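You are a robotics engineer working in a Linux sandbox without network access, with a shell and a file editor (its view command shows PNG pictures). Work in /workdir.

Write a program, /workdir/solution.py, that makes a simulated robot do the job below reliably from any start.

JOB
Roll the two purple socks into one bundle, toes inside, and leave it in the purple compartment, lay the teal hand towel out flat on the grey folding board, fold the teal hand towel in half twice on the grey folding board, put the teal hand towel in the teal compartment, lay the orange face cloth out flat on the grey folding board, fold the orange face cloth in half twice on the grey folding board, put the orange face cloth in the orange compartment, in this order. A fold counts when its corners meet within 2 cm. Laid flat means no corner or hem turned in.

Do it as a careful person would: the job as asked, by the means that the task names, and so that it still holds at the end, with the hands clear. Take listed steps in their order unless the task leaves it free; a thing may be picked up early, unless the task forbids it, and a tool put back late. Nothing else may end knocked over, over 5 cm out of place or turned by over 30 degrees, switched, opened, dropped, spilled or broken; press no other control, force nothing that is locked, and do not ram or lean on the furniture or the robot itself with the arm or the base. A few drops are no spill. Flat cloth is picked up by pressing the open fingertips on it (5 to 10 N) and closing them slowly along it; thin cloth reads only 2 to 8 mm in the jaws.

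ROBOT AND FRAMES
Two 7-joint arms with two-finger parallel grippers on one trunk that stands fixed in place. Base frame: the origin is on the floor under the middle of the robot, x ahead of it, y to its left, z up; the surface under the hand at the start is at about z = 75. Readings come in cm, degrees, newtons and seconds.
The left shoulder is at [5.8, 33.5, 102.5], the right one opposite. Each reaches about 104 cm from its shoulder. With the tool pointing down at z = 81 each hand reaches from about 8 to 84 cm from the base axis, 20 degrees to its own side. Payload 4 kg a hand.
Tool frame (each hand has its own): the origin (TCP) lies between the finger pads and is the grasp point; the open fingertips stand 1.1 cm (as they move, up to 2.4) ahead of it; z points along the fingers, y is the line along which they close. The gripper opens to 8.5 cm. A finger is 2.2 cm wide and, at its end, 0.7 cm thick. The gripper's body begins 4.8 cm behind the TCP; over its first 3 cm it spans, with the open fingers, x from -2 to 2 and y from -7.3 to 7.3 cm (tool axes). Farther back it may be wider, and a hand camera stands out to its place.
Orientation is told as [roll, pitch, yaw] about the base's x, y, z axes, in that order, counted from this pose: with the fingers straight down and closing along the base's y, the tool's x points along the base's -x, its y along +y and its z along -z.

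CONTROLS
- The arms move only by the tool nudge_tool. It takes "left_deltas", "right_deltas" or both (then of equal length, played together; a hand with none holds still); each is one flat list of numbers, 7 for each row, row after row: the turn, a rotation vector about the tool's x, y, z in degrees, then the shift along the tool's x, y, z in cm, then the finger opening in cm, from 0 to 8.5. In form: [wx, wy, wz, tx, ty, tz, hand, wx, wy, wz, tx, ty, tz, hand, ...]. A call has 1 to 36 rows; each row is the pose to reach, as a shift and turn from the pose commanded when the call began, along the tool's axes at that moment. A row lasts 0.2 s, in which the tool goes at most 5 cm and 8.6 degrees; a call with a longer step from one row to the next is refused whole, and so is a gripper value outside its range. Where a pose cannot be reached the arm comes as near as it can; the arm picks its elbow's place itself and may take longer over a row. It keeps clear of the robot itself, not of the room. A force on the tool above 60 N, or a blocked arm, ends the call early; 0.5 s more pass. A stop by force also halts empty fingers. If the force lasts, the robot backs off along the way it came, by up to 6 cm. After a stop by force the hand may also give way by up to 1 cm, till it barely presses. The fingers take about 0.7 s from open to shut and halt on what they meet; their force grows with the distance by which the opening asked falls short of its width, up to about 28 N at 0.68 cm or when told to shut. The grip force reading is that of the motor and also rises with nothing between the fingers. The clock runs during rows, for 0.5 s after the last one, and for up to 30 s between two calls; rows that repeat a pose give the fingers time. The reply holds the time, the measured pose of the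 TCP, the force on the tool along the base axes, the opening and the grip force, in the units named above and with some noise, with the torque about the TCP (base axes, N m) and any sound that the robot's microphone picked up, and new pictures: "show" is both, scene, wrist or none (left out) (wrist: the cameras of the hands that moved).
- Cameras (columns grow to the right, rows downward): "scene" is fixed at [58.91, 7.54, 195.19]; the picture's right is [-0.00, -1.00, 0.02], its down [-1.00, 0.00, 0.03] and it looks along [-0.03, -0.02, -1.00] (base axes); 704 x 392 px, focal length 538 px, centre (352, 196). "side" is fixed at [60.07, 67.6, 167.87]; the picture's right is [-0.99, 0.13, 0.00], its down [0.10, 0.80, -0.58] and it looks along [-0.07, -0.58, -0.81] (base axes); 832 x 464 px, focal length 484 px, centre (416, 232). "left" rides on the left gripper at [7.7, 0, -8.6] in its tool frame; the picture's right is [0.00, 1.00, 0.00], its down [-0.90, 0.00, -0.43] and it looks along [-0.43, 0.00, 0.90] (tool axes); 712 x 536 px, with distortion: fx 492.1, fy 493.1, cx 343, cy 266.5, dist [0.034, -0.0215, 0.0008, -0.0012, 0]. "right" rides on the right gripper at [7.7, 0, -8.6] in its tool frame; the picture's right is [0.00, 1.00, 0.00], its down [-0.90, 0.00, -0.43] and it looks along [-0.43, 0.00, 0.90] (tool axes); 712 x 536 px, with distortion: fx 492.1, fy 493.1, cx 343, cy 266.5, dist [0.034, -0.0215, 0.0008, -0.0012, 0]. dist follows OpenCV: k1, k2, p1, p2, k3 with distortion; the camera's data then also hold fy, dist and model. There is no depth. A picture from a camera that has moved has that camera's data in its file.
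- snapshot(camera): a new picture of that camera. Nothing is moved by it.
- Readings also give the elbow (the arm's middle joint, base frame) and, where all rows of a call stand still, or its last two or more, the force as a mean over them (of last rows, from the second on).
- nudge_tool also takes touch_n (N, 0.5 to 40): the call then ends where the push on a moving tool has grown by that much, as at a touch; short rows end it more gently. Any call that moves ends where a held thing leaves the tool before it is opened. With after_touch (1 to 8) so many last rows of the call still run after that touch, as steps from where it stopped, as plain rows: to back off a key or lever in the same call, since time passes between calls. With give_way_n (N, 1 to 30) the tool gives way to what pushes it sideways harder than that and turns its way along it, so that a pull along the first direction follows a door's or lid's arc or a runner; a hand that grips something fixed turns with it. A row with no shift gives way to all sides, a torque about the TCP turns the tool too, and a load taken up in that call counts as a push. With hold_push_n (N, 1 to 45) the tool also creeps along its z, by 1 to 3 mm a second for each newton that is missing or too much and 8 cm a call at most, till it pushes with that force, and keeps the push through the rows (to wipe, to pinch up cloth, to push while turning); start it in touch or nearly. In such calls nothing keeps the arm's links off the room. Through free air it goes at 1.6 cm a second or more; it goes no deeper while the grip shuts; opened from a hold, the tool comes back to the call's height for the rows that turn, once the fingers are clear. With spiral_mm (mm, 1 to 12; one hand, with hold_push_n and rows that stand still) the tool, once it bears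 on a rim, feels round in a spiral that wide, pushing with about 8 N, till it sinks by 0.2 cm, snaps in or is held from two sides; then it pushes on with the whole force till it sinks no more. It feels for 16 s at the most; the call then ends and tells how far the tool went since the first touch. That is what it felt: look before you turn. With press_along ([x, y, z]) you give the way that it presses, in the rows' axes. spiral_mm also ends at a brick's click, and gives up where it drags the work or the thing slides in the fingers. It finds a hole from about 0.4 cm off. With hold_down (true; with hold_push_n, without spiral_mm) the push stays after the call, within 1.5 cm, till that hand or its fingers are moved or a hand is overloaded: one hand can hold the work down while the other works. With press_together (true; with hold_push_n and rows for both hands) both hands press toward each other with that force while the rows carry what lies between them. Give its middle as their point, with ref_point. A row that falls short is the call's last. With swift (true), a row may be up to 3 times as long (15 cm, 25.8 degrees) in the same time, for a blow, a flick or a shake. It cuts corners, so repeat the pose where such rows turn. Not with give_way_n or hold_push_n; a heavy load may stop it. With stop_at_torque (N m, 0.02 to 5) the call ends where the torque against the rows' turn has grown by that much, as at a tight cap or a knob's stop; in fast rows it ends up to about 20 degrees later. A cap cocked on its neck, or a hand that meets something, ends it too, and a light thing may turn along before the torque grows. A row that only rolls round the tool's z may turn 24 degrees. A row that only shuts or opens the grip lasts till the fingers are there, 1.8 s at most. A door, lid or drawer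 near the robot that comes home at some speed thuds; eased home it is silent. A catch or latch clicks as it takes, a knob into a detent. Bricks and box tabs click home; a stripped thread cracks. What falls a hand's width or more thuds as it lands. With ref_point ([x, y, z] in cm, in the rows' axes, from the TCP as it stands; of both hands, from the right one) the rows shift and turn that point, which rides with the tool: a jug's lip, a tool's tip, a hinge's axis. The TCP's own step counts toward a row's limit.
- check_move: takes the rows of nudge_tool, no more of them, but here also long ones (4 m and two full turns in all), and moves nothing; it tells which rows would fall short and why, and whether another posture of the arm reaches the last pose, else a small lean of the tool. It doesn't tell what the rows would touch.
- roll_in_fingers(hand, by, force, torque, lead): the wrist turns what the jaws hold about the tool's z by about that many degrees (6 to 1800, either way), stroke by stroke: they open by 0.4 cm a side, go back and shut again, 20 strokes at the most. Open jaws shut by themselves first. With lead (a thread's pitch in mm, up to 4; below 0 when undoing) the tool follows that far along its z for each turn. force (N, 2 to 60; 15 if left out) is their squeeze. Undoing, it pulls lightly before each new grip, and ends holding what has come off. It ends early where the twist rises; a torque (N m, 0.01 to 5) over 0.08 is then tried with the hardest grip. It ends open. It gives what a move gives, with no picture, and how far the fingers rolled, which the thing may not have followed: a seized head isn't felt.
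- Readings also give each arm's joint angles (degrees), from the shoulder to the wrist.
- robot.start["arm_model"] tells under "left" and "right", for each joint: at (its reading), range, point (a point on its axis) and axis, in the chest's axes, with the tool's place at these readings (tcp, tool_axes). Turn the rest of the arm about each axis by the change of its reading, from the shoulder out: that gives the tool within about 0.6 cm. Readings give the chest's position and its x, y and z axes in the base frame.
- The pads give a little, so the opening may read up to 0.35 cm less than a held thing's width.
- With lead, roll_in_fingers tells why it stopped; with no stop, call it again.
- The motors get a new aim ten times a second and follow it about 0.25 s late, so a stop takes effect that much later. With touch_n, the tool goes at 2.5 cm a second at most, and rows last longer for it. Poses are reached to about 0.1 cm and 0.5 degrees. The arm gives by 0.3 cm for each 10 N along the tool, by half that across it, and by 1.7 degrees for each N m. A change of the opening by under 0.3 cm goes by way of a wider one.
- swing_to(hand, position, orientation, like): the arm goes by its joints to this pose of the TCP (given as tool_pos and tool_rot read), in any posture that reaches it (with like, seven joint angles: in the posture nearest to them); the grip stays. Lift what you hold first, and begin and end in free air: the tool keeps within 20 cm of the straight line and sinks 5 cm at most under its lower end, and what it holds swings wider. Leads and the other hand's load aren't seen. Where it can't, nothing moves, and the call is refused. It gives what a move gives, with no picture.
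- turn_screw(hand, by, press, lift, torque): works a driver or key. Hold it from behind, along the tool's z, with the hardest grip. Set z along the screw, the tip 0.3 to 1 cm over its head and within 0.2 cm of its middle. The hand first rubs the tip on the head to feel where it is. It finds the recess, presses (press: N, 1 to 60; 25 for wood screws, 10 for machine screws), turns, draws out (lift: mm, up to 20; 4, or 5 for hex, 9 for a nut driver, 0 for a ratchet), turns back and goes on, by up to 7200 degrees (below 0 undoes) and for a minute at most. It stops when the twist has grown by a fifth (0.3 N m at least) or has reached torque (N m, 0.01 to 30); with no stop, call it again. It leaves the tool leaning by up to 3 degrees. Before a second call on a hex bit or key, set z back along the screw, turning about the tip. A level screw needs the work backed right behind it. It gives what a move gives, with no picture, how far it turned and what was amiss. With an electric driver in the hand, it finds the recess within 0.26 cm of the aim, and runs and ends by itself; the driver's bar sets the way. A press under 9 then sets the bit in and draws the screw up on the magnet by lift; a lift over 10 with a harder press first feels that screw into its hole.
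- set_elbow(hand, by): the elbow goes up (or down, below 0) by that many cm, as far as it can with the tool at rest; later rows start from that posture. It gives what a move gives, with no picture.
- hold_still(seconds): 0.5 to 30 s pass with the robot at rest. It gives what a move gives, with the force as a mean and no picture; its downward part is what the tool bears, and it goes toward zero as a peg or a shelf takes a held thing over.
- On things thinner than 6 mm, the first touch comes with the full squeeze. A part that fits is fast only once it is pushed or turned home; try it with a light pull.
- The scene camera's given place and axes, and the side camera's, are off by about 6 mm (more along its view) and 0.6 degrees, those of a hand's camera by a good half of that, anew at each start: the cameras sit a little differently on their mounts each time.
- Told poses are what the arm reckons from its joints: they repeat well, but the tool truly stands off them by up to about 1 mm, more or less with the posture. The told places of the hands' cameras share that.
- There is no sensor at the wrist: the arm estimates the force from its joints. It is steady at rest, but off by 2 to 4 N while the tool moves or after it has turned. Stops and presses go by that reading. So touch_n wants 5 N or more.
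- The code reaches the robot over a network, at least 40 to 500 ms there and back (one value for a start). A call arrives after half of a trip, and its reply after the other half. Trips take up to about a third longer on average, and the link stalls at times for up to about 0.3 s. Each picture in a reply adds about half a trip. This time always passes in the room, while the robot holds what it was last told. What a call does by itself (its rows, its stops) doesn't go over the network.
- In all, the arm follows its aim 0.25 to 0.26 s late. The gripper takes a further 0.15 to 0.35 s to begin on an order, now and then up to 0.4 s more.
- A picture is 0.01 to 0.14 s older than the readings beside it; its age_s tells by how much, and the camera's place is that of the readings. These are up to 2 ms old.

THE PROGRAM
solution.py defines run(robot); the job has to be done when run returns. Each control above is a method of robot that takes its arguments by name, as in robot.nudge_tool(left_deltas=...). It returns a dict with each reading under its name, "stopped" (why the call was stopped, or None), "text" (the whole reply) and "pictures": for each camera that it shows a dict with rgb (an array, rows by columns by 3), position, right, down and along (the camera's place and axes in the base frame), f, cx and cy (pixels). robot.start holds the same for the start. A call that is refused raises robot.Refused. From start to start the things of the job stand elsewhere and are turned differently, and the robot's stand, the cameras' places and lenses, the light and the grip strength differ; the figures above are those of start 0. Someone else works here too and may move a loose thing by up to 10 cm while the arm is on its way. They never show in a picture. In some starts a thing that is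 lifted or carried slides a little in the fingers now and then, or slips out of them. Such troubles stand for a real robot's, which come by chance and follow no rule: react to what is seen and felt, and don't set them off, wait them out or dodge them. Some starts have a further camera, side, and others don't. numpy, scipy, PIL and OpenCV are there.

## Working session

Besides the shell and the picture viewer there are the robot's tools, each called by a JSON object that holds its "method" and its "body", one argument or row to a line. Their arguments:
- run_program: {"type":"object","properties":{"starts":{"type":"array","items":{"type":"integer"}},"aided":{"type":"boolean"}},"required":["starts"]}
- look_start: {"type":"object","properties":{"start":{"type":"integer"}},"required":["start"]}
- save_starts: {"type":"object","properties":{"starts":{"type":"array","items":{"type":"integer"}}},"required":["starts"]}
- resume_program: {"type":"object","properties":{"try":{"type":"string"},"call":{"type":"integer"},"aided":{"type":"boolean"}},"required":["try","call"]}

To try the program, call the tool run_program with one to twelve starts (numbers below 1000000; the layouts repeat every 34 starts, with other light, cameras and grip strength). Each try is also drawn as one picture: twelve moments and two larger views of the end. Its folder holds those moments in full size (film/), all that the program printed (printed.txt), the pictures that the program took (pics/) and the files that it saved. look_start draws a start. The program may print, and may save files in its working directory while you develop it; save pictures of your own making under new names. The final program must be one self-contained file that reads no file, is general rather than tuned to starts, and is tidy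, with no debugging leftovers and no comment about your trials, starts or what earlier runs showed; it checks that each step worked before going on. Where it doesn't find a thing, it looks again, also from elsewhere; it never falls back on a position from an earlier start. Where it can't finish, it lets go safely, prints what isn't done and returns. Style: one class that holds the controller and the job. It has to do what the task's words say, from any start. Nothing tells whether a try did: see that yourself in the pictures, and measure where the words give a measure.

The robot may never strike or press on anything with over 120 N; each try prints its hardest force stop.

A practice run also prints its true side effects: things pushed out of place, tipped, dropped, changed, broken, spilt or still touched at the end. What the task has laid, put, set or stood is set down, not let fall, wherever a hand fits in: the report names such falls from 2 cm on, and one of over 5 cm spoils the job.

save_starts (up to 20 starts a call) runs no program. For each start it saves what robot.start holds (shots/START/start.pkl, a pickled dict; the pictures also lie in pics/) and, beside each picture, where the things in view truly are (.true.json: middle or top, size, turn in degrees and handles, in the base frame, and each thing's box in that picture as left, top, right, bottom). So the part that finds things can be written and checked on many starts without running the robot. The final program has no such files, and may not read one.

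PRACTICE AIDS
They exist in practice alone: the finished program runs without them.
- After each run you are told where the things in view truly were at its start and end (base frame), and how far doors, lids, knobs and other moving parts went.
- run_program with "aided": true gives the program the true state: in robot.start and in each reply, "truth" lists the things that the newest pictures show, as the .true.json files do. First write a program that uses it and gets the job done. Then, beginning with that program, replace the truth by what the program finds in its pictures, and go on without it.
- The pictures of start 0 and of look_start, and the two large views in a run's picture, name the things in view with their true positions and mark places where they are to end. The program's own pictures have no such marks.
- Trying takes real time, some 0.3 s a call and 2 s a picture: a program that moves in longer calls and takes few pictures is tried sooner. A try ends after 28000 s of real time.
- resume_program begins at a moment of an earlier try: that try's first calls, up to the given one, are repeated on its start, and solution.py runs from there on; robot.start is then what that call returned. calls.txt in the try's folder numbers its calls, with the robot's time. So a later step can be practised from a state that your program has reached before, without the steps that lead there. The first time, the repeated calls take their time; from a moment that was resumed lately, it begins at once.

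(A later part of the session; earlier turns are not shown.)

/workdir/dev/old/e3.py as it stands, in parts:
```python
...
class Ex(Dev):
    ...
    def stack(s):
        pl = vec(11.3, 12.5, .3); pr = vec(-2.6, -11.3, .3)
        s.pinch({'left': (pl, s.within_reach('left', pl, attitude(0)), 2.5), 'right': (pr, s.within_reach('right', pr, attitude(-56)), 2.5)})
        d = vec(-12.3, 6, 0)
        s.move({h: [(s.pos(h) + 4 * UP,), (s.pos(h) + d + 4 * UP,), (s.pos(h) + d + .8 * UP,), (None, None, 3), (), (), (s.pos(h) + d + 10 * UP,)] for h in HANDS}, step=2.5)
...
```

```bash
cd /workdir/dev; cat e9.py ana6.py; cat t_fake2.py; cat build.sh; cat sheet2.py crop2.py mont.py
```

```text
def draw(rng):
    c = lambda *a: a[rng.integers(len(a))]
    k1, k2 = c((4, 'none'), (4, 'sweep'), (4, 'pat'), (22, 'none'), (22, 'pat')), c((8, 'sweep'), (8, 'pat'), (35, 'none'), (35, 'pat'))
    return dict(lead=0.8, first=dict(cant=k1[0], finish=k1[1], height=c(1.5, 2.0), inside=2.7),
                second=dict(depth=c(3.0, 3.6), cant=k2[0], finish=k2[1], height=2.6 if k2[0] < 20 else 2.0, aside=c(2.5, 4.5)), push=c(2, 4), spot=c(1.7, 3.5))
def draw_stow(rng, kind):
    c = lambda *a: a[rng.integers(len(a))]
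    return dict(kind=kind, depth=c(3.2, 4.4), cant=c(7, 14), tilt=c(0, 15), mode=c('hang', 'wall'), aside=c(0, 0, -2), height=c(1.6, 2.4))
class Full(Dev):
    def tc(s): return true_corners(s)[s.order] * [1, 1, 0]
    def turn_down(s, grips, goals, W, top):
        paths = {}
        for h, goal in goals.items():
            start = at(s.tip(h), 0)
            course, rise = unit(goal - start), length(goal - start) / 2
            paths[h] = [s.fit(h, start + f * (goal - start) + (z * rise + f * W['height']) * UP, tilt(heading(course), -min(W['cant'], 8) * (1 - f) - f * (W['cant'] + min(W['cant'], 8))) @ grips[h][1])
                        for f, z in ((0.08, 0.3), (0.3, 0.72), (0.55, 0.82), (0.8, 0.52), (0.95, 0.16), (1, 0))] + [()]
        s.move(paths, step=2.5, show='wrist'); s.note('put'); s.record('axes', axes={h: s.rot(h)[:, 2] for h in goals})
        ok = all(map(s.holds, goals)); width = 5.0 if W['cant'] < 15 else 3.2
        for h, goal in goals.items():
            p, upright = s.pos(h), tilt(heading(course), -min(W['cant'], 8)) @ grips[h][1]
            paths[h] = [(p, None, width), (), ()]
            if W['finish'] == 'sweep':
                q = s.fit(h, at(goal + 4.2 * course, top + 0.3), upright, width)
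                paths[h] += [q, (q[0] + 0.5 * course + 2 * UP,), (q[0] + 6 * UP,)]
            else:
                paths[h] += [(p - 4 * s.rot(h)[:, 2],)]
                if W['finish'] == 'pat':
                    aim = goal + W.get('over', 0 * UP)
                    paths[h] += [(*s.fit(h, at(aim - 1.5 * course, top + 4.5), upright), 0), (), (), s.fit(h, at(aim - 1.2 * course, top + 1.6), upright),
                                 s.fit(h, at(aim + 0.9 * course, top + 0.5), upright), s.fit(h, at(aim + 1.0 * course, top - 0.1), upright), (), s.fit(h, at(aim + 1.0 * course, top + 5), upright)]
        s.move(paths, step=2.2)
        return ok
    def first(s, colour, flat, lead):
        W, grips, goals = s.P['first'], {}, {}
        for h, (far, near, far_other, near_other) in zip(HANDS, (flat[[3, 0, 2, 1]], flat[[2, 1, 3, 0]])):
            inward, along = unit(near - far), unit(far_other - far)
            grips[h] = s.edge_grip(far + 1.6 * along, inward, wrap(heading(inward) - 180) + 90 * SIDE[h], 2.7, 4, along)
            goals[h] = near + lead + 1.6 * unit(near_other - near) - W['inside'] * inward
        if not s.pinch(grips):
            s.let_go(HANDS); return False
        s.note('pinched')
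        return s.turn_down(grips, goals, W, 1.1)
    def second(s, colour, flat, stay):
        W, hand, other, c = s.P['second'], HANDS[stay], HANDS[1 - stay], s.tc()
        pairs = [c[[0, 3]], c[[1, 2]]]
        ends = [pair.mean(0) - W['aside'] * facing(flat, k)[0] for k, pair in enumerate(pairs)]
        inward = unit(ends[stay] - ends[1 - stay])
        start, goal = (ends[k] + ((pairs[k][0] - ends[k]) @ inward) * inward for k in (1 - stay, stay))
        grips = {hand: s.edge_grip(start, inward, wrap(heading(inward) + 90, 150 * SIDE[hand], 180), W['depth'], 8)}
        s.travel({other: s.park(other)})
        if not s.pinch(grips):
            s.let_go([hand]); return False
        s.note('pinched')
        return s.turn_down(grips, {hand: goal - (W['depth'] - 0.8) * inward}, dict(W, over=(W['aside'] - 1.8) * facing(flat, stay)[0]), 2.2)
    def stroke(s, strokes, z): s.record('stroke', strokes=strokes); s.log('STROKE', {h: np.round(x[1][:2], 1).tolist() for h, x in strokes.items()}); super().stroke(strokes, z)
    def see_packet(s, colour, where):
        if where == 'bin': s.view_compartment(colour)
        else: s.look(1.6, (s.flat[0] + vec(3, -1, 0), s.flat[0] + vec(6, -CLOTH_SIZE[colour][0] / 2 - 2, 0)), 36)
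        c = s.tc(); s.log('PACKET', where, (c[[3, 2, 1]] - c[0])[:, :2].ravel(), 'spread %.2f' % spreadof(c))
        if where == 'bin':
            red, blue, light = s.tints(); inside = np.zeros(U.shape, 'u1'); cv2.fillPoly(inside, [np.stack(cell(s.bins[colour])[::-1], 1).astype('i4')], 1)
            return None
        m = s.cloth(colour)
        return None if m is None or not s.has_size(m, colour, (.5, .5)) else box(m)
    def oblique(s, hand, corner):
        for lean, yaw, dist in ((50, -90 * SIDE[hand], 20), (45, -55 * SIDE[hand], 22)):
            axes = tilt(yaw, lean - 25.5) @ attitude(yaw)
            point = at(corner, 1) - axes @ (dist * CAMERA_AIM + CAMERA) - 4 * way(yaw)
            if s.reaches(hand, point, axes) and s.travel({hand: (point, axes, OPEN)}, show='wrist'):
                p, place, ax = s.camera(hand); s.save('oblique', p['rgb'], 'png'); s.record('oblique', place=place, ax=ax, f=p['f'], fy=p['fy'], cx=p['cx'], cy=p['cy']); return
    def carry(s, colour, W, packet, floor, to):
        """packet: near left, near right, far right, far left; own corners at near left"""
        out = facing(packet, 0); hand = 'right' if W['kind'] == 'spine' else 'left'; other = HANDS[hand == 'left']
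        if W['kind'] in ('spine', 'end'):
            inward = out[1] if W['kind'] == 'spine' else -out[1]
            edge = packet[1:3].mean(0) - W['aside'] * out[0] if W['kind'] == 'spine' else packet[0] - 3 * out[0]
            yaw = wrap(heading(inward) + 90, 150 * SIDE[hand], 180)
            tip, axes, width, shift = s.edge_grip(edge, inward, yaw, W['depth'], W['cant']); grip = (tip + floor * UP, axes, width, shift - 0.5 * inward)
            spot = edge + (W['depth'] - 0.5) * inward; tail = (length(packet[0] - packet[1]) - W['depth'] + 1) * inward
        else:
            k = {'A': 0, 'E': 3}[W['kind']]; inward = unit(unit(packet[k - 1] - packet[k]) + unit(packet[(k + 1) % 4] - packet[k]))
            spot, yaw = packet[k] + W['depth'] * inward, wrap(heading(inward), 150 * SIDE[hand], 180)
            grip, tail = (at(spot, 0.2), attitude(yaw), OPEN, 0.7 * inward), packet[k - 2] - spot
        s.travel({other: s.park(other)}); s.record('before', W=W, to=to, spot=spot, floor=floor)
        if not s.pinch({hand: grip}):
            s.let_go([hand], 6); return False
        s.note('pinched'); hang, back = length(tail), heading(tail)
        lifting = [at(spot + f * tail, floor + z * hang) for f, z in ((0.02, 0.25), (0.2, 0.6), (0.5, 0.9))] + [at(spot + 0.6 * tail, hang + 4)]
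        s.move({hand: [s.fit(hand, p, attitude(yaw)) for p in lifting] + [()]}, step=2, show='both'); s.note('hanging')
        half = length(packet[0] - packet[1]) / 2
        if to == 'bin':
            walls = s.bins[colour]; room = length(walls[0] - walls[1]) / 2 - half; twist = wrap(heading(facing(walls, 0)[0]) - heading(out[0])); floor = FLOOR
            goal = walls.mean(0) + turn(UP, twist) @ (spot - packet.mean(0)) + (0.0, 0.4 if room < 3 else -1.5) @ facing(walls, 0); lead = 0.0 if room < 3 else room - 0.5
        else:
            twist = wrap(heading(facing(s.flat, 0)[0]) - heading(out[0])); floor = 0; lead = 1.0 if colour == 'orange' else 4.0
            goal = s.flat[0] + vec(1.5, -0.5, 0) + turn(UP, twist) @ (spot - packet[0])
        tail = turn(UP, twist) @ tail; e = unit(tail)
        axes = tilt(heading(e), W['tilt']) @ attitude(yaw + twist + (0 if W['kind'] in ('spine', 'end') else 0.7 * wrap(back - heading(inward))))
        if to == 'bin' and W['mode'] == 'wall':
            far = hang + lead + 7
            path = [at(goal + far * e, hang + 4), at(goal + far * e, hang + 1.5), at(goal + (far - 6) * e, 0.7 * hang + 2), at(goal + 0.25 * tail, floor + 0.6 * hang + 1)]
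        else:
            path = [at(goal + tail + (lead - 1.5) * e, hang + 4), at(goal + tail + (lead - 1.5) * e, floor + hang + 0.5), at(goal + 0.45 * tail, floor + 0.75 * hang)]
        path += [at(goal + 0.2 * tail, floor + 0.42 * hang + 1), at(goal + 0.05 * tail, floor + W['height'] + 1.3), at(goal, floor + (W['height'] if W['kind'] in ('spine', 'end') else 0.6))]
        s.move({hand: [s.fit(hand, p, axes) for p in path] + [()]}, step=2, show='both'); s.note('put'); s.goal = goal, e, half, W['depth']
        s.let_go([hand], 4.2)
        return True
    def tests(s, colour, packet, rng):
        s.stage = 'stow'
        for kind, to in (('spine', 'bin'), ('spine', 'board'), ('spine', 'board') if rng.random() < .3 else (('A', 'E', 'E', 'end')[rng.integers(4)], 'board'), ('spine', 'bin'), ('spine', 'board')):
            if s.state['clock'] > s.limit and to == 'bin': return
            ok = s.carry(colour, draw_stow(rng, kind), packet, s.floor, to)
            if not ok: return
            packet = s.see_packet(colour, to); s.record('after'); s.floor = FLOOR if to == 'bin' else 0
            if to == 'bin':
                goal, e, half, d = s.goal; mid = goal + (half - d + 0.5) * e; a = np.cross(UP, e)
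                mid = mid + a * ((s.bins[colour].mean(0) - mid) @ a); mid = mid + 0.5 * e * ((s.tc().mean(0) - mid) @ e - half)
                packet = np.array([mid + half * e * i + 6.3 * a * j for i, j in ((1, 1), (-1, 1), (-1, -1), (1, -1))])
            elif packet is None or spreadof(s.tc()) > 5: return
    def cycle(s, colour, rng):
        s.stage = 'flat'; s.P = draw(rng); K = s.flat = s.flatten(colour); s.log('FLAT', colour, 'P', s.P)
        s.order = [int(np.argmin(np.linalg.norm(true_corners(s) - k, axis=1))) for k in K]
        if len(set(s.order)) < 4: s.shake_out(colour, s.cloth(colour)); return
        s.stage = 'f1'; lead = s.P['lead'] * facing(K, 0)[1]
        if not s.first(colour, K, lead): return
        for i in range(3):
            s.look(1.0, (K[0] + vec(2, -1.5, 0), K[1] + vec(2, 1.5, 0)), 36); c = s.tc(); s.log('F1ERR', (c[3] - c[0])[:2], (c[2] - c[1])[:2], true_corners(s)[s.order][2:, 2])
            if max(length(c[3] - c[0]), length(c[2] - c[1])) > 6: return
            strokes = {}
            for k, h in enumerate(HANDS):
                need, out = c[k] + lead - c[3 - k], facing(K, k)
                if length(need) > (0.8, 1.2, 99)[i]: strokes[h] = c[3 - k] - s.P['spot'] * out.sum(0) - 5 * (need @ out[0] < -0.7) * out[0], need + 0.3 * unit(need)
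            if not strokes: break
            s.stroke(strokes, 0.9)
        s.stage = 'f2'
        if not s.second(colour, K, 0): return
        for i in range(2):
            packet = s.see_packet(colour, 'board'); c = s.tc()[[0, 3, 2, 1]]
            if packet is None or spreadof(c) > 7: return
            need = (c[0] + c[1] - c[2] - c[3]) / 2; out = facing(K, 0)
            if i or length(need) < 0.8: break
            s.stroke({'left': (c[3] - s.P['spot'] * out.sum(0) - 5 * (need @ out[1] < -0.7) * out[1], need)}, 1.9)
        s.oblique('left', c.mean(0))
        s.floor = 0; s.tests(colour, packet, rng)
    def call(s, name, **args):
        if s.state['clock'] > s.limit + 90: raise GaveUp('practice time limit')
        return super().call(name, **args)
def run(robot):
    s = Full(robot); s.limit = 820; rng = np.random.default_rng(int(abs(robot.start['pictures']['scene']['position'][1]) * 100))
    try:
        s.survey(); s.find_sorter(); s.clear(); colour = s.what = 'teal' if rng.random() < .5 else 'orange'
        s.P = draw(rng); s.stage = 'fetch'; s.fetch(colour)
        while s.state['clock'] < s.limit: s.cycle(colour, rng)
        s.log('END')
    except Exception: s.log(traceback.format_exc())
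import sys,json,glob,numpy as np
from ana3 import episodes,spread,f
mode=sys.argv[1]; rows=[]
for d,E in episodes(sys.argv[2:]):
    P=E[1]['P']; name=d[-2:]+E[0]['what'][0]+'%03d'%E[0]['k']; b=E[0]['c']   # order: near right, far right, far left, near left
    T=[x for x in E if x['stage']==mode]; tag=lambda t:[x for x in T if x['tag']==t]
    if mode=='f1' and tag('put') and tag('look'):
        g,p,l,ax=tag('pinched')[0],tag('put')[0],tag('look')[0],tag('axes')[0]; W=P['first']
        for h,a,n in(('left',2,3),('right',1,0)):
            t1=np.array(p['tips'][h])*[1,1,0]
            rows.append((W['cant'],W['finish'],W['height'],name+h[0],'t%2.0f'%np.degrees(np.arcsin(ax['axes'][h][0])),'o%.2f %.2f'%(g['opening'][h],p['opening'][h]),'z%.1f'%p['c'][a][2],'end'+f(l['c'][a]-t1),'base moved'+f((l['c'][n]-b[n])[:2]),'err',' '.join(f((x['c'][a]-x['c'][n])[:2]) for x in tag('look')),'p%d s%.1f'%(P['push'],P['spot'])))
    if mode=='f2' and tag('put') and tag('look'):
        g,p,l=tag('pinched')[0],tag('put')[0],tag('look')[0]; W=P['second']; b=E[E.index(T[0])-1]['c']; t1=np.array(p['tips']['left'])*[1,1,0]
        rows.append((W['cant'],W['finish'],W['depth'],W['aside'],name,'o%.2f'%p['opening']['left'],'L'+f((b[2]-b[3])[:2]),'R'+f((b[1]-b[0])[:2]),'tip %.1f'%(t1-b[3])[1],' | '.join(''.join(f((x['c'][j]-b[3])[:2]) for j in (3,2,1,0))+' z%.1f %.1f'%(x['c'][1][2],x['c'][0][2])+' =%.1f'%spread(x['c']) if x['tag']=='look' else 'S'+f(list(x['strokes'].values())[0][1][:2])+'p%d s%.1f'%(P['push'],P['spot']) for x in T if x['tag'] in('look','stroke'))))
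    if mode=='stow':
        for i,x in enumerate(T):
            if x['tag']!='before': continue
            S=[]
            for y in T[i+1:]:
                if y['tag']=='before': break
                S.append(y)
            t={y['tag']:y for y in S}; W=x['W']; h='right' if W['kind']=='spine' else 'left'
            if 'after' not in t: rows.append((W['kind'],x['to'],name[2],'-',name,'unfinished',list(t))); continue
            rel=lambda c:''.join(f((c[j]-c[3])[:2]) for j in (2,1,0))
            rows.append((W['kind'],x['to'],name[2],W['mode'] if x['to']=='bin' else 'bin' if x['floor'] else 'brd',name,'d%.1f c%2d t%2d a%2d h%.1f'%(W['depth'],W['cant'],W['tilt'],W['aside'],W['height']),'o%.1f %.1f'%(t['pinched']['opening'][h],t['put']['opening'][h]),rel(x['c']),'%.1f'%spread(x['c']),'> %.1f >'%spread(t['pinched']['c']),'%.1f >'%spread(t['put']['c']),rel(t['after']['c']),'%.1f'%spread(t['after']['c'])))
for r in sorted(rows,key=lambda r:str(r[:4])): print(*r)
import sys,os; sys.path.insert(0,'/workdir/dev'); sys.path.insert(0,'/workdir')
os.makedirs('/tmp/t',exist_ok=True); os.chdir('/tmp/t')
from fake import *; import solution as S
r=Fake(int(sys.argv[1])); r.polys=[]
s=S.Full(r); s.limit=900; rng=np.random.default_rng(int(sys.argv[2])); s.survey(); s.find_sorter()
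col=sys.argv[3]; s.what=col; L=S.CLOTH_SIZE[col][0]; C={'teal':TEAL,'orange':ORANGE}[col]
K=np.array([(-14,L/2,0),(-14,-L/2,0),(10.5,-L/2,0),(10.5,L/2,0)]); cur=[K]
s.true=lambda:[dict(c=cur[0].tolist(),open=1,top=1)]
r.polys=[(C,rect(-1.75,0,24.5,L))]
def after(name,c,p):
    f=getattr(s,name)
    def g(*a,**k):
        x=f(*a,**k); cur[0]=c; r.polys=[(C,p)]; return x
    setattr(s,name,g)
after('first',K[[0,1,1,0]]+[[0,0,0],[0,0,0],[1,0,0],[1,0,0]],rect(-8,0,12.5,L))
after('second',K[[0,0,0,0]]+[[0,0,0],[0,-2,0],[1,-2,0],[0,0,0]],rect(-8,L/4,12.5,L/2))
s.cycle(col,rng); print(s.state['clock'])
#!/bin/bash
cd /workdir/dev; cat a_head.py b_arm.py c_see.py d_socks.py e_cloth.py f_fold.py $( [ -f g_job.py ] && echo g_job.py ) dev.py $@ > ../solution.py
"""sheet2.py WIDTH COLS dirs: flatten looks with the grips that followed"""
import sys,glob,cv2,numpy as np,json,re
w,cols=int(sys.argv[1]),int(sys.argv[2]); row=[]
for d in sys.argv[3:]:
    d,_,what=d.partition(':')
    R={r['k']:r for r in map(json.loads,open(d+'/data.jsonl')) if 'col' in r and r['stage']=='flat' and r['tag']=='look' and what in r['what']}
    L=open(d+'/log.txt').read().split('\n'); G={}; k=None
    for l in L:
        m=re.search(r'TRUE look d(\d+)',l)
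        if m: k=int(m.group(1))
        if 'hold_push_n,show' in l and k not in G: G[k]=[([float(x) for x in b.split()],float(o)) for b,o in re.findall(r' [lr] \[([^\]]*)\] F \[[^\]]*\] o([\d.]+)',l)]
    for k,r in R.items():
        im=cv2.imread(glob.glob(d+'/d%03d_*'%k)[0]); px=lambda c:(int((64-c[1])*10-r['col']),int((24-c[0])*10))
        for t in r['true']:
            for i,c in enumerate(t['c']): cv2.circle(im,px(c),max(4,1100//w),[(0,0,255),(0,255,0),(255,0,0),(255,0,255)][i],-1)
        for p,o in G.get(k,[]): cv2.drawMarker(im,px(p),(0,255,255) if o>.09 else (0,0,0),cv2.MARKER_TILTED_CROSS,22,4)
        im=cv2.resize(im[30:490],(w,w*23//27),interpolation=cv2.INTER_AREA); cv2.putText(im,d.split('start')[-1]+':%d'%k,(2,12),0,.45,(0,255,255),1); row.append(im)
while len(row)%cols: row.append(row[0]*0)
cv2.imwrite('/workdir/pics/m.jpg',np.vstack([np.hstack(row[i:i+cols]) for i in range(0,len(row),cols)]),[1,90])
import sys,json,cv2,numpy as np,glob
# crop2.py RUN STAGE HALF SCALE COLS [max]
run,stage,half,sc,cols=sys.argv[1],sys.argv[2],int(sys.argv[3]),float(sys.argv[4]),int(sys.argv[5]); ims=[]
for d in sorted(glob.glob('../runs/%s_start*'%run)):
  for r in map(json.loads,open(d+'/data.jsonl')):
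    if r['stage']!=stage or 'col' not in r or not r['true'] or r['tag']=='moved': continue
    k=r['k']; im=cv2.imread(glob.glob(d+'/d%03d_*'%k)[0]); c=np.array(r['true'][0]['c'])
    P=np.stack([(64-c[:,1])*10-r['col'],(24-c[:,0])*10],1); m=np.median(P,0)+[half*.35,-half*.35]
    M=np.array([[sc,0,sc*(half-m[0])],[0,sc,sc*(half-m[1])]]); o=cv2.warpAffine(im,M,(int(2*half*sc),)*2,flags=cv2.INTER_CUBIC)
    o=np.clip(o*1.4,0,255).astype('u1')
    for i,j in enumerate(np.argsort(c[:,2])): cv2.circle(o,tuple((M@[*P[j],1]).astype(int).tolist()),3,[(0,0,255),(0,255,0),(255,0,0),(255,0,255)][i],-1)
    cv2.putText(o,d.split('start')[-1]+':%d'%k,(2,14),0,.5,(0,255,255),1); ims.append(o)
ims=ims[:int(sys.argv[6])] if len(sys.argv)>6 else ims
while len(ims)%cols: ims.append(ims[0]*0)
cv2.imwrite('/workdir/pics/m.jpg',np.vstack([np.hstack(ims[i:i+cols]) for i in range(0,len(ims),cols)]),[1,92])
import sys,cv2,numpy as np,glob,os
def mont(files,out,cols=3,w=470):
    ims=[]
    for f in files:
        im=cv2.imread(f); h=int(w*0.753)
        s=min(w/im.shape[1],h/im.shape[0]); r=cv2.resize(im,None,fx=s,fy=s,interpolation=cv2.INTER_AREA)
        c=np.zeros((h,w,3),np.uint8); c[:r.shape[0],:r.shape[1]]=r[:h,:w]
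        cv2.putText(c,os.path.basename(f)[:-4],(4,16),0,0.55,(0,255,255),2); ims.append(c)
    while len(ims)%cols: ims.append(ims[0]*0)
    cv2.imwrite(out,np.vstack([np.hstack(ims[i:i+cols]) for i in range(0,len(ims),cols)]),[cv2.IMWRITE_JPEG_QUALITY,90])
if __name__=='__main__':
    cols=int(sys.argv[1]); w=int(sys.argv[2])
    mont(sys.argv[3:],'/workdir/pics/m.jpg',cols,w)
```

```bash
cd /workdir/dev; python ana6.py stow 012 | cut -c1-230; python ana6.py f2 012 | cut -c1-260
```

```text
A board o brd 57o023 d4.4 c 7 t 0 a-2 h1.6 o1.9 1.4 ( 0.5, 0.5)(-1.6,-0.6)(-1.0,-1.9) 2.8 > 1.9 > 2.6 > ( 0.9, 1.9)(-1.1, 1.0)(-0.6,-0.7) 3.0
A board t brd 58t046 d3.2 c 7 t 0 a 0 h2.4 o1.6 1.0 (-0.6, 2.2)( 1.9, 1.8)( 0.6, 0.2) 2.6 > 2.1 > 2.4 > ( 0.2, 4.0)( 1.9, 3.7)( 0.9, 2.7) 4.2
A board t brd 64t013 d3.2 c14 t 0 a 0 h2.4 o1.5 1.1 (-0.4, 1.4)( 1.3, 0.6)(-1.3,-2.0) 3.7 > 2.7 > 2.8 > ( 0.2, 1.5)( 2.0, 1.2)(-0.2,-0.5) 2.8
E board o brd 56o007 d3.2 c 7 t 0 a-2 h1.6 o0.8 0.6 ( 0.9, 1.0)( 2.0, 1.8)( 1.4, 1.3) 2.7 > 3.6 > 3.2 > ( 2.6, 1.7)( 1.5, 1.8)( 1.5, 1.8) 3.1
E board o brd 56o068 d3.2 c 7 t15 a 0 h2.4 o1.3 1.1 ( 2.2, 0.9)(-0.7, 1.6)( 0.2, 0.6) 3.0 > 2.6 > 2.5 > (-0.2, 1.3)(-1.7, 2.4)(-1.3, 1.8) 2.9
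E board t brd 55t007 d4.4 c14 t15 a-2 h1.6 o1.4 1.3 (-0.8, 0.2)(-2.7,-0.4)(-2.8,-2.0) 3.4 > 2.7 > 7.9 > (-0.5, 8.3)(-1.5, 7.5)(-2.8, 7.9) 8.4
E board t brd 58t008 d3.2 c14 t15 a 0 h2.4 o1.0 0.9 ( 0.5,-1.7)( 0.4,-2.0)( 0.2,-2.9) 2.9 > 3.0 > 6.7 > (-6.5, 1.0)(-6.9, 4.0)(-7.0, 4.7) 8.5
end board o brd 61o009 d3.2 c 7 t 0 a-2 h1.6 o0.6 0.6 ( 0.9, 2.2)( 0.2, 2.6)(-0.4, 1.0) 2.6 > 2.4 > 3.5 > ( 1.6, 1.8)( 0.0, 1.1)(-0.9,-0.1) 3.1
end board t brd 59t045 d4.4 c 7 t 0 a-2 h1.6 o1.0 0.9 ( 1.9, 1.2)( 1.4, 0.0)( 2.6,-1.4) 3.0 > 2.0 > 2.4 > ( 1.1, 1.2)( 0.4, 0.9)( 1.1,-1.0) 2.2
spine bin o hang 56o007 d4.4 c14 t 0 a 0 h1.6 o1.1 1.0 (-0.4, 0.2)( 0.1, 0.4)(-1.2,-0.8) 1.8 > 1.1 > 2.6 > ( 0.4, 1.4)( 1.2, 2.3)( 1.1, 1.8) 2.6
spine bin o hang 56o068 d3.2 c14 t15 a 0 h2.4 o0.9 0.8 (-0.2, 1.4)(-0.9, 0.8)(-0.0, 0.2) 1.4 > 1.9 > 2.1 > ( 0.7, 1.1)(-1.1, 1.6)( 0.8, 1.1) 2.0
spine bin o hang 61o009 d3.2 c 7 t 0 a 0 h2.4 o0.8 0.8 ( 1.6, 1.8)( 0.0, 1.1)(-0.9,-0.1) 3.1 > 2.8 > 3.4 > ( 1.9, 1.3)( 1.4, 3.2)( 1.1, 3.0) 3.5
spine bin o hang 65o010 d4.4 c14 t15 a-2 h2.4 o1.4 1.3 ( 0.1, 1.8)( 0.0,-0.2)(-0.4,-1.3) 3.1 > 2.8 > 3.5 > (-0.2, 3.5)( 0.6, 2.4)(-0.2, 0.4) 3.5
spine bin o wall 56o007 d3.2 c 7 t15 a 0 h1.6 o1.0 0.9 ( 2.6, 1.7)( 1.5, 1.8)( 1.5, 1.8) 3.1 > 3.2 > 3.3 > ( 1.7, 1.8)( 2.4, 2.2)( 2.3, 2.3) 3.2
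spine bin o wall 57o023 d4.4 c14 t15 a-2 h2.4 o1.1 1.0 (-0.2, 0.6)(-0.6, 1.0)(-0.1,-0.5) 1.6 > 1.7 > 1.7 > ( 0.0, 0.2)(-1.0,-0.2)(-0.5,-1.6) 1.9
spine bin o wall 57o023 d4.4 c14 t15 a-2 h2.4 o1.8 1.6 ( 0.9, 1.9)(-1.1, 1.0)(-0.6,-0.7) 3.0 > 4.0 > 4.1 > ( 0.8, 1.1)(-0.9,-0.2)(-0.9,-2.3) 3.8
spine bin o wall 61o009 d4.4 c 7 t 0 a 0 h1.6 o1.4 1.3 (-0.7,-0.4)(-0.9, 1.2)(-0.8,-1.8) 3.0 > 2.7 > 2.6 > ( 0.7, 0.3)( 0.5, 2.1)(-0.2, 0.1) 2.2
spine bin t hang 55t047 d3.2 c14 t15 a-2 h2.4 o1.1 1.0 ( 0.1, 1.0)(-0.9, 0.6)( 0.4,-0.1) 1.5 > 1.4 > 3.7 > (-1.2, 3.5)(-0.6, 3.6)(-2.2, 1.1) 3.7
spine bin t hang 58t008 d4.4 c 7 t 0 a-2 h2.4 o1.6 1.4 ( 0.0, 0.1)(-0.7, 0.4)(-0.1, 0.2) 0.8 > 0.9 > 2.2 > ( 1.3,-1.3)( 1.0,-1.3)( 1.4,-1.6) 2.1
spine bin t hang 59t045 d3.2 c14 t15 a 0 h2.4 o1.0 0.9 ( 0.2, 0.5)(-0.4, 1.0)( 0.3,-0.2) 1.4 > 1.3 > 1.9 > ( 1.1, 1.0)( 0.7, 0.1)( 0.8,-0.9) 1.9
spine bin t hang 64t013 d4.4 c 7 t 0 a 0 h1.6 o1.4 1.3 ( 0.1, 0.9)(-0.3, 0.5)(-0.2, 0.1) 0.9 > 1.4 > 2.1 > ( 0.1, 0.2)( 0.4,-0.8)(-0.3,-1.8) 2.0
spine bin t hang 64t013 d3.2 c 7 t15 a-2 h2.4 o0.4 0.4 ( 0.2, 1.5)( 2.0, 1.2)(-0.2,-0.5) 2.8 > 2.9 > 12.7 > ( 0.8, 0.7)( 3.3,-4.3)(-2.0,-11.8) 12.8
spine bin t wall 55t007 d4.4 c 7 t15 a 0 h1.6 o1.4 1.3 ( 1.4, 0.9)( 0.6, 1.1)( 0.9, 0.6) 1.7 > 1.6 > 3.2 > ( 3.1, 0.8)( 2.2, 0.3)( 2.5,-0.3) 3.2
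spine bin t wall 58t046 d4.4 c 7 t 0 a 0 h2.4 o1.3 1.3 (-0.1, 0.7)(-0.6, 0.4)(-0.4,-0.9) 1.6 > 2.1 > 1.9 > (-0.5, 0.8)( 0.9, 0.5)(-0.1,-1.0) 1.8
spine bin t wall 59t013 d3.2 c 7 t 0 a 0 h2.4 o1.1 1.0 (-0.5, 0.3)(-0.2, 0.9)(-0.8,-1.3) 2.3 > 2.7 > 4.2 > (-2.0,-0.7)(-0.9, 0.2)(-2.7,-3.2) 4.2
spine bin t wall 62t007 d3.2 c 7 t15 a-2 h1.6 o0.9 0.9 ( 0.4, 0.2)(-0.4, 0.5)( 0.2, 0.4) 0.9 > 1.2 > 4.9 > (-1.0,-3.4)(-1.7,-3.8)(-1.4,-4.7) 4.9
spine bin t wall 62t038 d4.4 c 7 t 0 a 0 h1.6 o1.2 1.1 ( 0.3, 0.8)( 0.0, 1.6)( 0.3, 0.5) 1.6 > 1.9 > 3.3 > ( 1.9, 1.7)( 2.4, 2.2)( 2.2, 1.2) 3.3
spine bin t wall 63t022 d4.4 c 7 t15 a 0 h2.4 o1.4 1.2 ( 0.7, 0.4)( 1.0, 0.3)(-0.4, 0.0) 1.4 > 1.8 > 4.4 > (-1.0,-2.7)( 0.1,-3.2)(-1.8,-4.0) 4.4
spine board o - 61o009 unfinished []
spine board o - 65o010 unfinished []
spine board o bin 56o007 d3.2 c14 t15 a-2 h2.4 o1.0 0.9 ( 0.4, 1.4)( 1.2, 2.3)( 1.1, 1.8) 2.6 > 2.1 > 2.7 > ( 0.9, 1.0)( 2.0, 1.8)( 1.4, 1.3) 2.7
spine board o bin 56o007 d3.2 c 7 t15 a 0 h2.4 o0.8 0.8 ( 1.7, 1.8)( 2.4, 2.2)( 2.3, 2.3) 3.2 > 3.3 > 3.8 > ( 2.0, 1.0)( 3.3, 1.8)( 2.1, 0.7) 3.8
spine board o bin 56o068 d4.4 c 7 t15 a-2 h1.6 o1.2 1.1 ( 0.7, 1.1)(-1.1, 1.6)( 0.8, 1.1) 2.0 > 2.0 > 3.0 > ( 2.2, 0.9)(-0.7, 1.6)( 0.2, 0.6) 3.0
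spine board o bin 57o023 d3.2 c14 t15 a-2 h1.6 o0.8 0.8 ( 0.0, 0.2)(-1.0,-0.2)(-0.5,-1.6) 1.9 > 2.7 > 3.5 > ( 0.5, 0.5)(-1.6,-0.6)(-1.0,-1.9) 2.8
spine board o bin 57o023 d3.2 c14 t 0 a 0 h2.4 o1.3 1.1 ( 0.8, 1.1)(-0.9,-0.2)(-0.9,-2.3) 3.8 > 4.1 > 4.1 > ( 0.6, 0.9)(-1.9,-0.4)(-2.6,-2.2) 4.5
spine board o bin 61o009 d4.4 c14 t15 a 0 h1.6 o0.9 0.9 ( 0.7, 0.3)( 0.5, 2.1)(-0.2, 0.1) 2.2 > 2.2 > 2.5 > ( 0.9, 2.2)( 0.2, 2.6)(-0.4, 1.0) 2.6
spine board t bin 55t007 d4.4 c 7 t15 a 0 h2.4 o1.4 1.3 ( 3.1, 0.8)( 2.2, 0.3)( 2.5,-0.3) 3.2 > 3.2 > 3.5 > (-0.8, 0.2)(-2.7,-0.4)(-2.8,-2.0) 3.4
spine board t bin 55t047 d3.2 c 7 t15 a 0 h2.4 o0.7 0.4 (-1.2, 3.5)(-0.6, 3.6)(-2.2, 1.1) 3.7 > 3.6 > 11.2 > (-0.7, 0.9)( 1.4, 3.2)(-7.4,-3.8) 11.2
spine board t bin 58t008 d4.4 c14 t15 a 0 h1.6 o1.2 1.2 ( 1.3,-1.3)( 1.0,-1.3)( 1.4,-1.6) 2.1 > 2.5 > 3.0 > ( 0.5,-1.7)( 0.4,-2.0)( 0.2,-2.9) 2.9
spine board t bin 58t046 d4.4 c 7 t15 a 0 h1.6 o1.5 1.4 (-0.5, 0.8)( 0.9, 0.5)(-0.1,-1.0) 1.8 > 1.9 > 2.6 > (-0.6, 2.2)( 1.9, 1.8)( 0.6, 0.2) 2.6
spine board t bin 59t013 d4.4 c 7 t15 a 0 h2.4 o1.0 0.9 (-2.0,-0.7)(-0.9, 0.2)(-2.7,-3.2) 4.2 > 4.4 > 7.3 > (-3.3,-1.6)(-2.8,-0.9)(-5.1,-5.3) 7.3
spine board t bin 59t045 d3.2 c14 t15 a-2 h1.6 o1.0 0.9 ( 1.1, 1.0)( 0.7, 0.1)( 0.8,-0.9) 1.9 > 2.4 > 2.9 > ( 1.9, 1.2)( 1.4, 0.0)( 2.6,-1.4) 3.0
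spine board t bin 62t007 d4.4 c 7 t15 a 0 h2.4 o1.1 1.0 (-1.0,-3.4)(-1.7,-3.8)(-1.4,-4.7) 4.9 > 4.9 > 5.3 > (-0.6, 5.3)(-1.8, 4.3)(-1.9, 3.6) 5.3
spine board t bin 62t038 d3.2 c14 t 0 a 0 h2.4 o1.0 0.9 ( 1.9, 1.7)( 2.4, 2.2)( 2.2, 1.2) 3.3 > 3.3 > 5.4 > ( 3.4, 1.2)( 5.0, 1.9)( 2.6, 0.3) 5.4
spine board t bin 63t022 d3.2 c 7 t 0 a-2 h2.4 o0.8 0.8 (-1.0,-2.7)( 0.1,-3.2)(-1.8,-4.0) 4.4 > 4.5 > 4.9 > ( 0.3, 5.0)( 0.4, 3.7)(-1.0, 2.3) 5.0
spine board t bin 64t013 d3.2 c 7 t15 a 0 h2.4 o0.6 0.6 ( 0.1, 0.2)( 0.4,-0.8)(-0.3,-1.8) 2.0 > 2.0 > 3.7 > (-0.4, 1.4)( 1.3, 0.6)(-1.3,-2.0) 3.7
spine board t bin 64t013 d4.4 c 7 t15 a-2 h2.4 o1.4 1.2 ( 0.8, 0.7)( 3.3,-4.3)(-2.0,-11.8) 12.8 > 13.0 > 9.3 > ( 0.7, 0.4)( 3.2, 8.7)(-2.2, 1.5) 9.3
35 none 3.0 2.5 56o007 o1.12 L(-0.4,-0.1) R( 0.5, 0.0) tip -2.0 ( 0.0, 0.0)(-0.4, 0.2)( 0.1, 0.4)(-1.2,-0.8) z1.9 2.5 =1.8
35 none 3.0 2.5 59t013 o0.60 L(-0.0, 0.8) R( 0.3, 0.4) tip -1.9 ( 0.0, 0.1)(-0.5, 0.4)(-0.3, 0.8)(-1.1,-1.8) z1.3 2.0 =2.7 | S( 0.5, 0.8)p2 s3.5 | ( 0.0, 0.1)(-0.5, 0.4)(-0.2, 1.0)(-0.8,-1.2) z1.3 2.0 =2.3
35 none 3.0 4.5 60t072 o0.28 L( 1.7, 0.7) R(-1.0, 0.4) tip -2.0 (-0.1, 0.0)( 1.7, 0.7)( 0.1,-0.8)( 0.1,-16.7) z-0.1 1.1 =17.5
35 none 3.6 2.5 56o068 o0.69 L(-0.2, 1.3) R(-0.5, 0.4) tip -2.0 ( 0.0, 0.1)(-0.2, 1.5)(-0.9, 0.9)(-0.0, 0.3) z1.3 2.7 =1.4
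35 none 3.6 2.5 58t008 o0.68 L( 0.0, 0.0) R(-0.4, 1.0) tip -2.6 ( 0.0, 0.1)( 0.0, 0.2)(-0.7, 0.5)(-0.1, 0.3) z1.1 2.0 =0.8
35 none 3.6 2.5 63t022 o0.63 L( 0.7, 0.3) R( 0.3, 1.1) tip -2.5 ( 0.0, 0.0)( 0.7, 0.4)( 1.0, 0.3)(-0.4, 0.0) z1.5 1.4 =1.4
35 none 3.6 2.5 65o010 o0.48 L(-0.3, 0.8) R(-0.2, 1.4) tip -2.3 (-0.1, 0.1)( 0.0, 1.9)(-0.1,-0.2)(-0.4,-1.3) z1.6 2.1 =3.2 | S( 0.2, 1.8)p4 s3.5 | (-0.1, 0.1)( 0.0, 1.9)(-0.1,-0.1)(-0.5,-1.2) z1.6 2.1 =3.1
35 pat 3.6 4.5 57o078 o1.20 L( 0.2, 0.6) R(-0.4, 0.1) tip -2.1 ( 0.0, 0.0)( 0.2, 0.7)(-0.2, 0.4)( 0.5,-1.7) z1.5 2.3 =2.4 | S(-0.0, 1.0)p4 s1.7 | ( 0.0, 0.0)( 0.3, 1.2)(-0.2, 1.0)( 0.5,-0.5) z1.6 2.3 =1.7
8 pat 3.0 2.5 58t046 o0.51 L(-0.1, 0.8) R(-0.0, 0.9) tip -2.0 ( 0.0, 0.1)(-0.1, 0.8)(-0.6, 0.5)(-0.4,-0.8) z1.1 2.2 =1.6
8 pat 3.0 4.5 59t045 o0.60 L( 0.5, 0.4) R(-0.6, 0.9) tip -2.0 ( 0.0, 0.0)( 0.2, 0.5)(-0.4, 1.0)( 0.3,-0.2) z1.8 2.8 =1.4
8 pat 3.6 4.5 58t081 o0.65 L( 0.6, 0.1) R( 0.3, 0.9) tip -2.8 (-0.2, 0.0)( 0.5, 0.1)( 0.2, 1.4)(-0.7, 0.4) z1.2 2.1 =1.5 | S( 0.4,-0.8)p4 s3.5 | (-0.2, 0.0)( 0.5,-0.1)(-0.4, 0.5)(-1.2,-0.9) z1.1 2.1 =1.9
8 pat 3.6 4.5 61o009 o0.61 L(-0.3,-0.2) R(-0.5, 0.4) tip -1.4 ( 0.0, 0.0)(-0.6,-0.3)(-0.7, 2.4)(-0.3, 0.5) z1.0 2.1 =2.7 | S( 0.2,-1.6)p2 s1.7 | ( 0.0, 0.0)(-0.7,-0.4)(-0.9, 1.2)(-0.8,-1.8) z1.7 2.3 =3.0
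8 sweep 3.0 2.5 55t007 o0.60 L( 1.5, 0.8) R(-0.1, 0.9) tip -1.7 ( 0.1, 0.0)( 1.5, 0.9)( 0.7, 1.1)( 1.0, 0.6) z1.5 2.8 =1.7
8 sweep 3.0 2.5 55t047 o0.64 L( 0.2, 1.0) R( 0.2, 0.8) tip -2.2 ( 0.0, 0.1)( 0.0, 1.0)(-0.9, 0.6)(-0.3,-0.9) z1.0 2.3 =1.9 | S( 0.6, 0.7)p4 s3.5 | ( 0.0, 0.1)( 0.1, 1.1)(-0.9, 0.7)( 0.4, 0.0) z0.9 2.4 =1.5
8 sweep 3.0 4.5 62t038 o0.43 L( 0.3, 0.7) R( 0.2, 0.9) tip -1.8 ( 0.0, 0.0)( 0.3, 0.8)( 0.0, 1.6)( 0.3, 0.5) z1.1 1.9 =1.6
8 sweep 3.0 4.5 64t013 o0.44 L( 0.1, 0.8) R( 0.2, 1.3) tip -1.7 ( 0.0, 0.0)( 0.1, 0.9)(-0.3, 0.4)(-1.0,-0.6) z1.6 1.8 =1.9 | S( 0.7, 0.6)p2 s3.5 | ( 0.0, 0.0)( 0.1, 0.9)(-0.3, 0.5)(-0.2, 0.1) z1.5 2.0 =0.9
8 sweep 3.6 4.5 57o023 o0.63 L(-0.2, 0.6) R(-0.9, 0.8) tip -2.8 ( 0.0, 0.0)(-0.2, 0.7)(-0.4, 1.8)( 0.2, 0.7) z1.8 2.1 =1.8 | S( 0.0,-0.9)p2 s1.7 | ( 0.0, 0.1)(-0.2, 0.7)(-0.6, 1.1)(-0.1,-0.4) z1.9 2.1 =1.6
8 sweep 3.6 4.5 62t007 o0.62 L( 0.4, 0.3) R(-0.4, 1.0) tip -2.6 ( 0.0, 0.1)( 0.4, 0.3)(-0.4, 0.6)( 0.2, 0.5) z1.4 2.1 =0.9
```

```bash
cd /workdir; ls runs/012_start54 | head -80; cat shots/0/pics/000_scene.true.json 2>/dev/null | head -c 3000
```

```text
c001.png
c002.png
c003.png
c004.png
c005.png
c006.png
c007.png
c008.png
c009.png
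c010.png
c011.png
c012.png
c015.png
c016.png
c017.png
c018.png
c019.png
c022.png
c023.png
c026.png
c027.png
c030.png
c031.png
c034.png
c035.png
c038.png
c039.png
c042.png
c043.png
c046.png
c047.png
c050.png
c051.png
c054.png
c055.png
c058.png
c059.png
calls.txt
d001_at.png
d002_at.png
d003_fetchat.png
d004_fetchat.png
d005_flatlook.png
d006_flatlook.png
d007_flatlook.png
d008_flatlook.png
d009_flatlook.png
d010_flatlook.png
d011_flatlook.png
d012_flatlook.png
d013_failed_right.jpg
d014_failed_left.jpg
d015_flatlook.png
d016_flatlook.png
d017_flatlook.png
d018_flatlook.png
d019_flatlook.png
d020_failed_right.jpg
d021_failed_left.jpg
d022_flatlook.png
d023_flatlook.png
d024_failed_right.jpg
d025_failed_left.jpg
d026_flatlook.png
d027_flatlook.png
d028_failed_right.jpg
d029_failed_left.jpg
d030_flatlook.png
d031_flatlook.png
d032_failed_right.jpg
d033_failed_left.jpg
d034_flatlook.png
d035_flatlook.png
d036_failed_right.jpg
d037_failed_left.jpg
d038_flatlook.png
d039_flatlook.png
d040_failed_right.jpg
d041_failed_left.jpg
d042_flatlook.png
{"time_s": 0.0, "things": [{"name": "purple compartment", "top": [58.9, -45.0, 75.5], "size": [13.9, 16.6], "yaw": -90.0}, {"name": "purple sock", "centre": [64.7, 6.7, 76.5], "corners": [[73.6, 24.9, 76.4], [65.5, 24.9, 76.7], [51.3, -6.6, 76.8], [57.0, -8.8, 76.7]], "top_z": 77.2, "own_corners": [[51.5, -7.2, 76.8], [72.6, 2.5, 76.3], [73.6, 24.9, 76.4], [65.5, 24.9, 76.7]], "lies_open": 1.0, "neck": [62.6, 5.3, 76.4], "box": [263, 115, 418, 218]}, {"name": "purple sock", "centre": [77.5, 0.7, 76.5], "corners": [[86.4, 18.9, 76.4], [78.3, 18.9, 76.7], [64.1, -12.6, 76.8], [69.8, -14.8, 76.7]], "top_z": 77.2, "own_corners": [[64.3, -13.2, 76.8], [85.4, -3.5, 76.3], [86.4, 18.9, 76.4], [78.3, 18.9, 76.7]], "lies_open": 1.0, "neck": [75.4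, -0.7, 76.4], "box": [291, 56, 445, 160]}, {"name": "teal hand towel", "centre": [74.8, 38.4, 77.1], "corners": [[83.6, 47.3, 77.6], [63.5, 48.0, 76.2], [65.6, 30.1, 75.7], [82.6, 30.0, 78.0]], "top_z": 80.8, "own_corners": [[63.5, 48.0, 76.2], [65.6, 30.1, 75.7], [80.5, 29.3, 79.9], [83.6, 47.3, 77.6]], "lies_open": 0.36, "box": [151, 68, 241, 162]}, {"name": "grey folding board", "top": [68.5, 3.8, 76.2], "size": [44.0, 38.0], "yaw": -90.0}, {"name": "teal compartment", "top": [76.1, -36.5, 75.5], "size": [30.8, 16.6], "yaw": -90.0}, {"name": "orange face cloth", "centre": [56.2, 39.2, 77.0], "corners": [[63.9, 47.9, 79.9], [50.6, 48.5, 76.6], [49.0, 30.9, 79.1], [62.3, 31.0, 75.7]], "top_z": 81.5, "own_corners": [[61.4, 46.9, 81.5], [50.6, 48.5, 76.6], [51.0, 34.2, 80.9], [61.1, 30.3, 75.7]], "lies_open": 0.44, "box": [150, 153, 239, 232]}, {"name": "orange compartment", "top": [58.9, -29.3, 75.5], "size": [16.3, 16.6], "yaw": -90.0}, {"name": "cream wash tray", "centre": [66.3, 39.0, 76.7], "size": [19.0, 35.0, 3.5], "yaw": -92.0, "tilt": 0, "foot_top_z": [75.0, 78.5], "box": [150, 66, 245, 232]}, {"name": "grey folding board", "centre": [68.5, 3.8, 75.6], "size": [44.0, 38.0, 1.2], "yaw": -90.0, "tilt": 0, "foot_top_z": [75.0, 76.2], "box": [259, 52, 460, 226]}]}
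```

```bash
cd /workdir/dev; cat > crop3.py <<'EOF'
import sys,json,cv2,numpy as np,glob
# crop3.py RUN SUFFIX HALF SCALE COLS [first last]: plan crops round the true corners
run,suf,half,sc,cols=sys.argv[1],sys.argv[2],int(sys.argv[3]),float(sys.argv[4]),int(sys.argv[5]); ims=[]
for d in sorted(glob.glob('../runs/%s_start*'%run)):
  for r in map(json.loads,open(d+'/data.jsonl')):
    if 'col' not in r or not r['true'] or r['stage']+r['tag']!=suf: continue
    k=r['k']; im=cv2.imread(glob.glob(d+'/d%03d_*'%k)[0]); c=np.array(r['true'][0]['c'])
    P=np.stack([(64-c[:,1])*10-r['col'],(24-c[:,0])*10],1); m=np.median(P,0)+[half*.35,-half*.35]
    M=np.array([[sc,0,sc*(half-m[0])],[0,sc,sc*(half-m[1])]]); o=cv2.warpAffine(im,M,(int(2*half*sc),)*2,flags=cv2.INTER_CUBIC)
    o=np.clip(o*1.4,0,255).astype('u1')
    for i,j in enumerate(np.argsort(c[:,2])): cv2.circle(o,tuple((M@[*P[j],1]).astype(int).tolist()),3,[(0,0,255),(0,255,0),(255,0,0),(255,0,255)][i],-1)
    cv2.putText(o,d.split('start')[-1]+':%d'%k,(2,14),0,.5,(0,255,255),1); ims.append(o)
print(len(ims)); ims=ims[int(sys.argv[6]):int(sys.argv[7])] if len(sys.argv)>6 else ims
while len(ims)%cols: ims.append(ims[0]*0)
cv2.imwrite('/workdir/pics/m.jpg',np.vstack([np.hstack(ims[i:i+cols]) for i in range(0,len(ims),cols)]),[1,92])
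EOF
python crop3.py 012 stowat 130 1.15 5 0 20
```

```text
19
```

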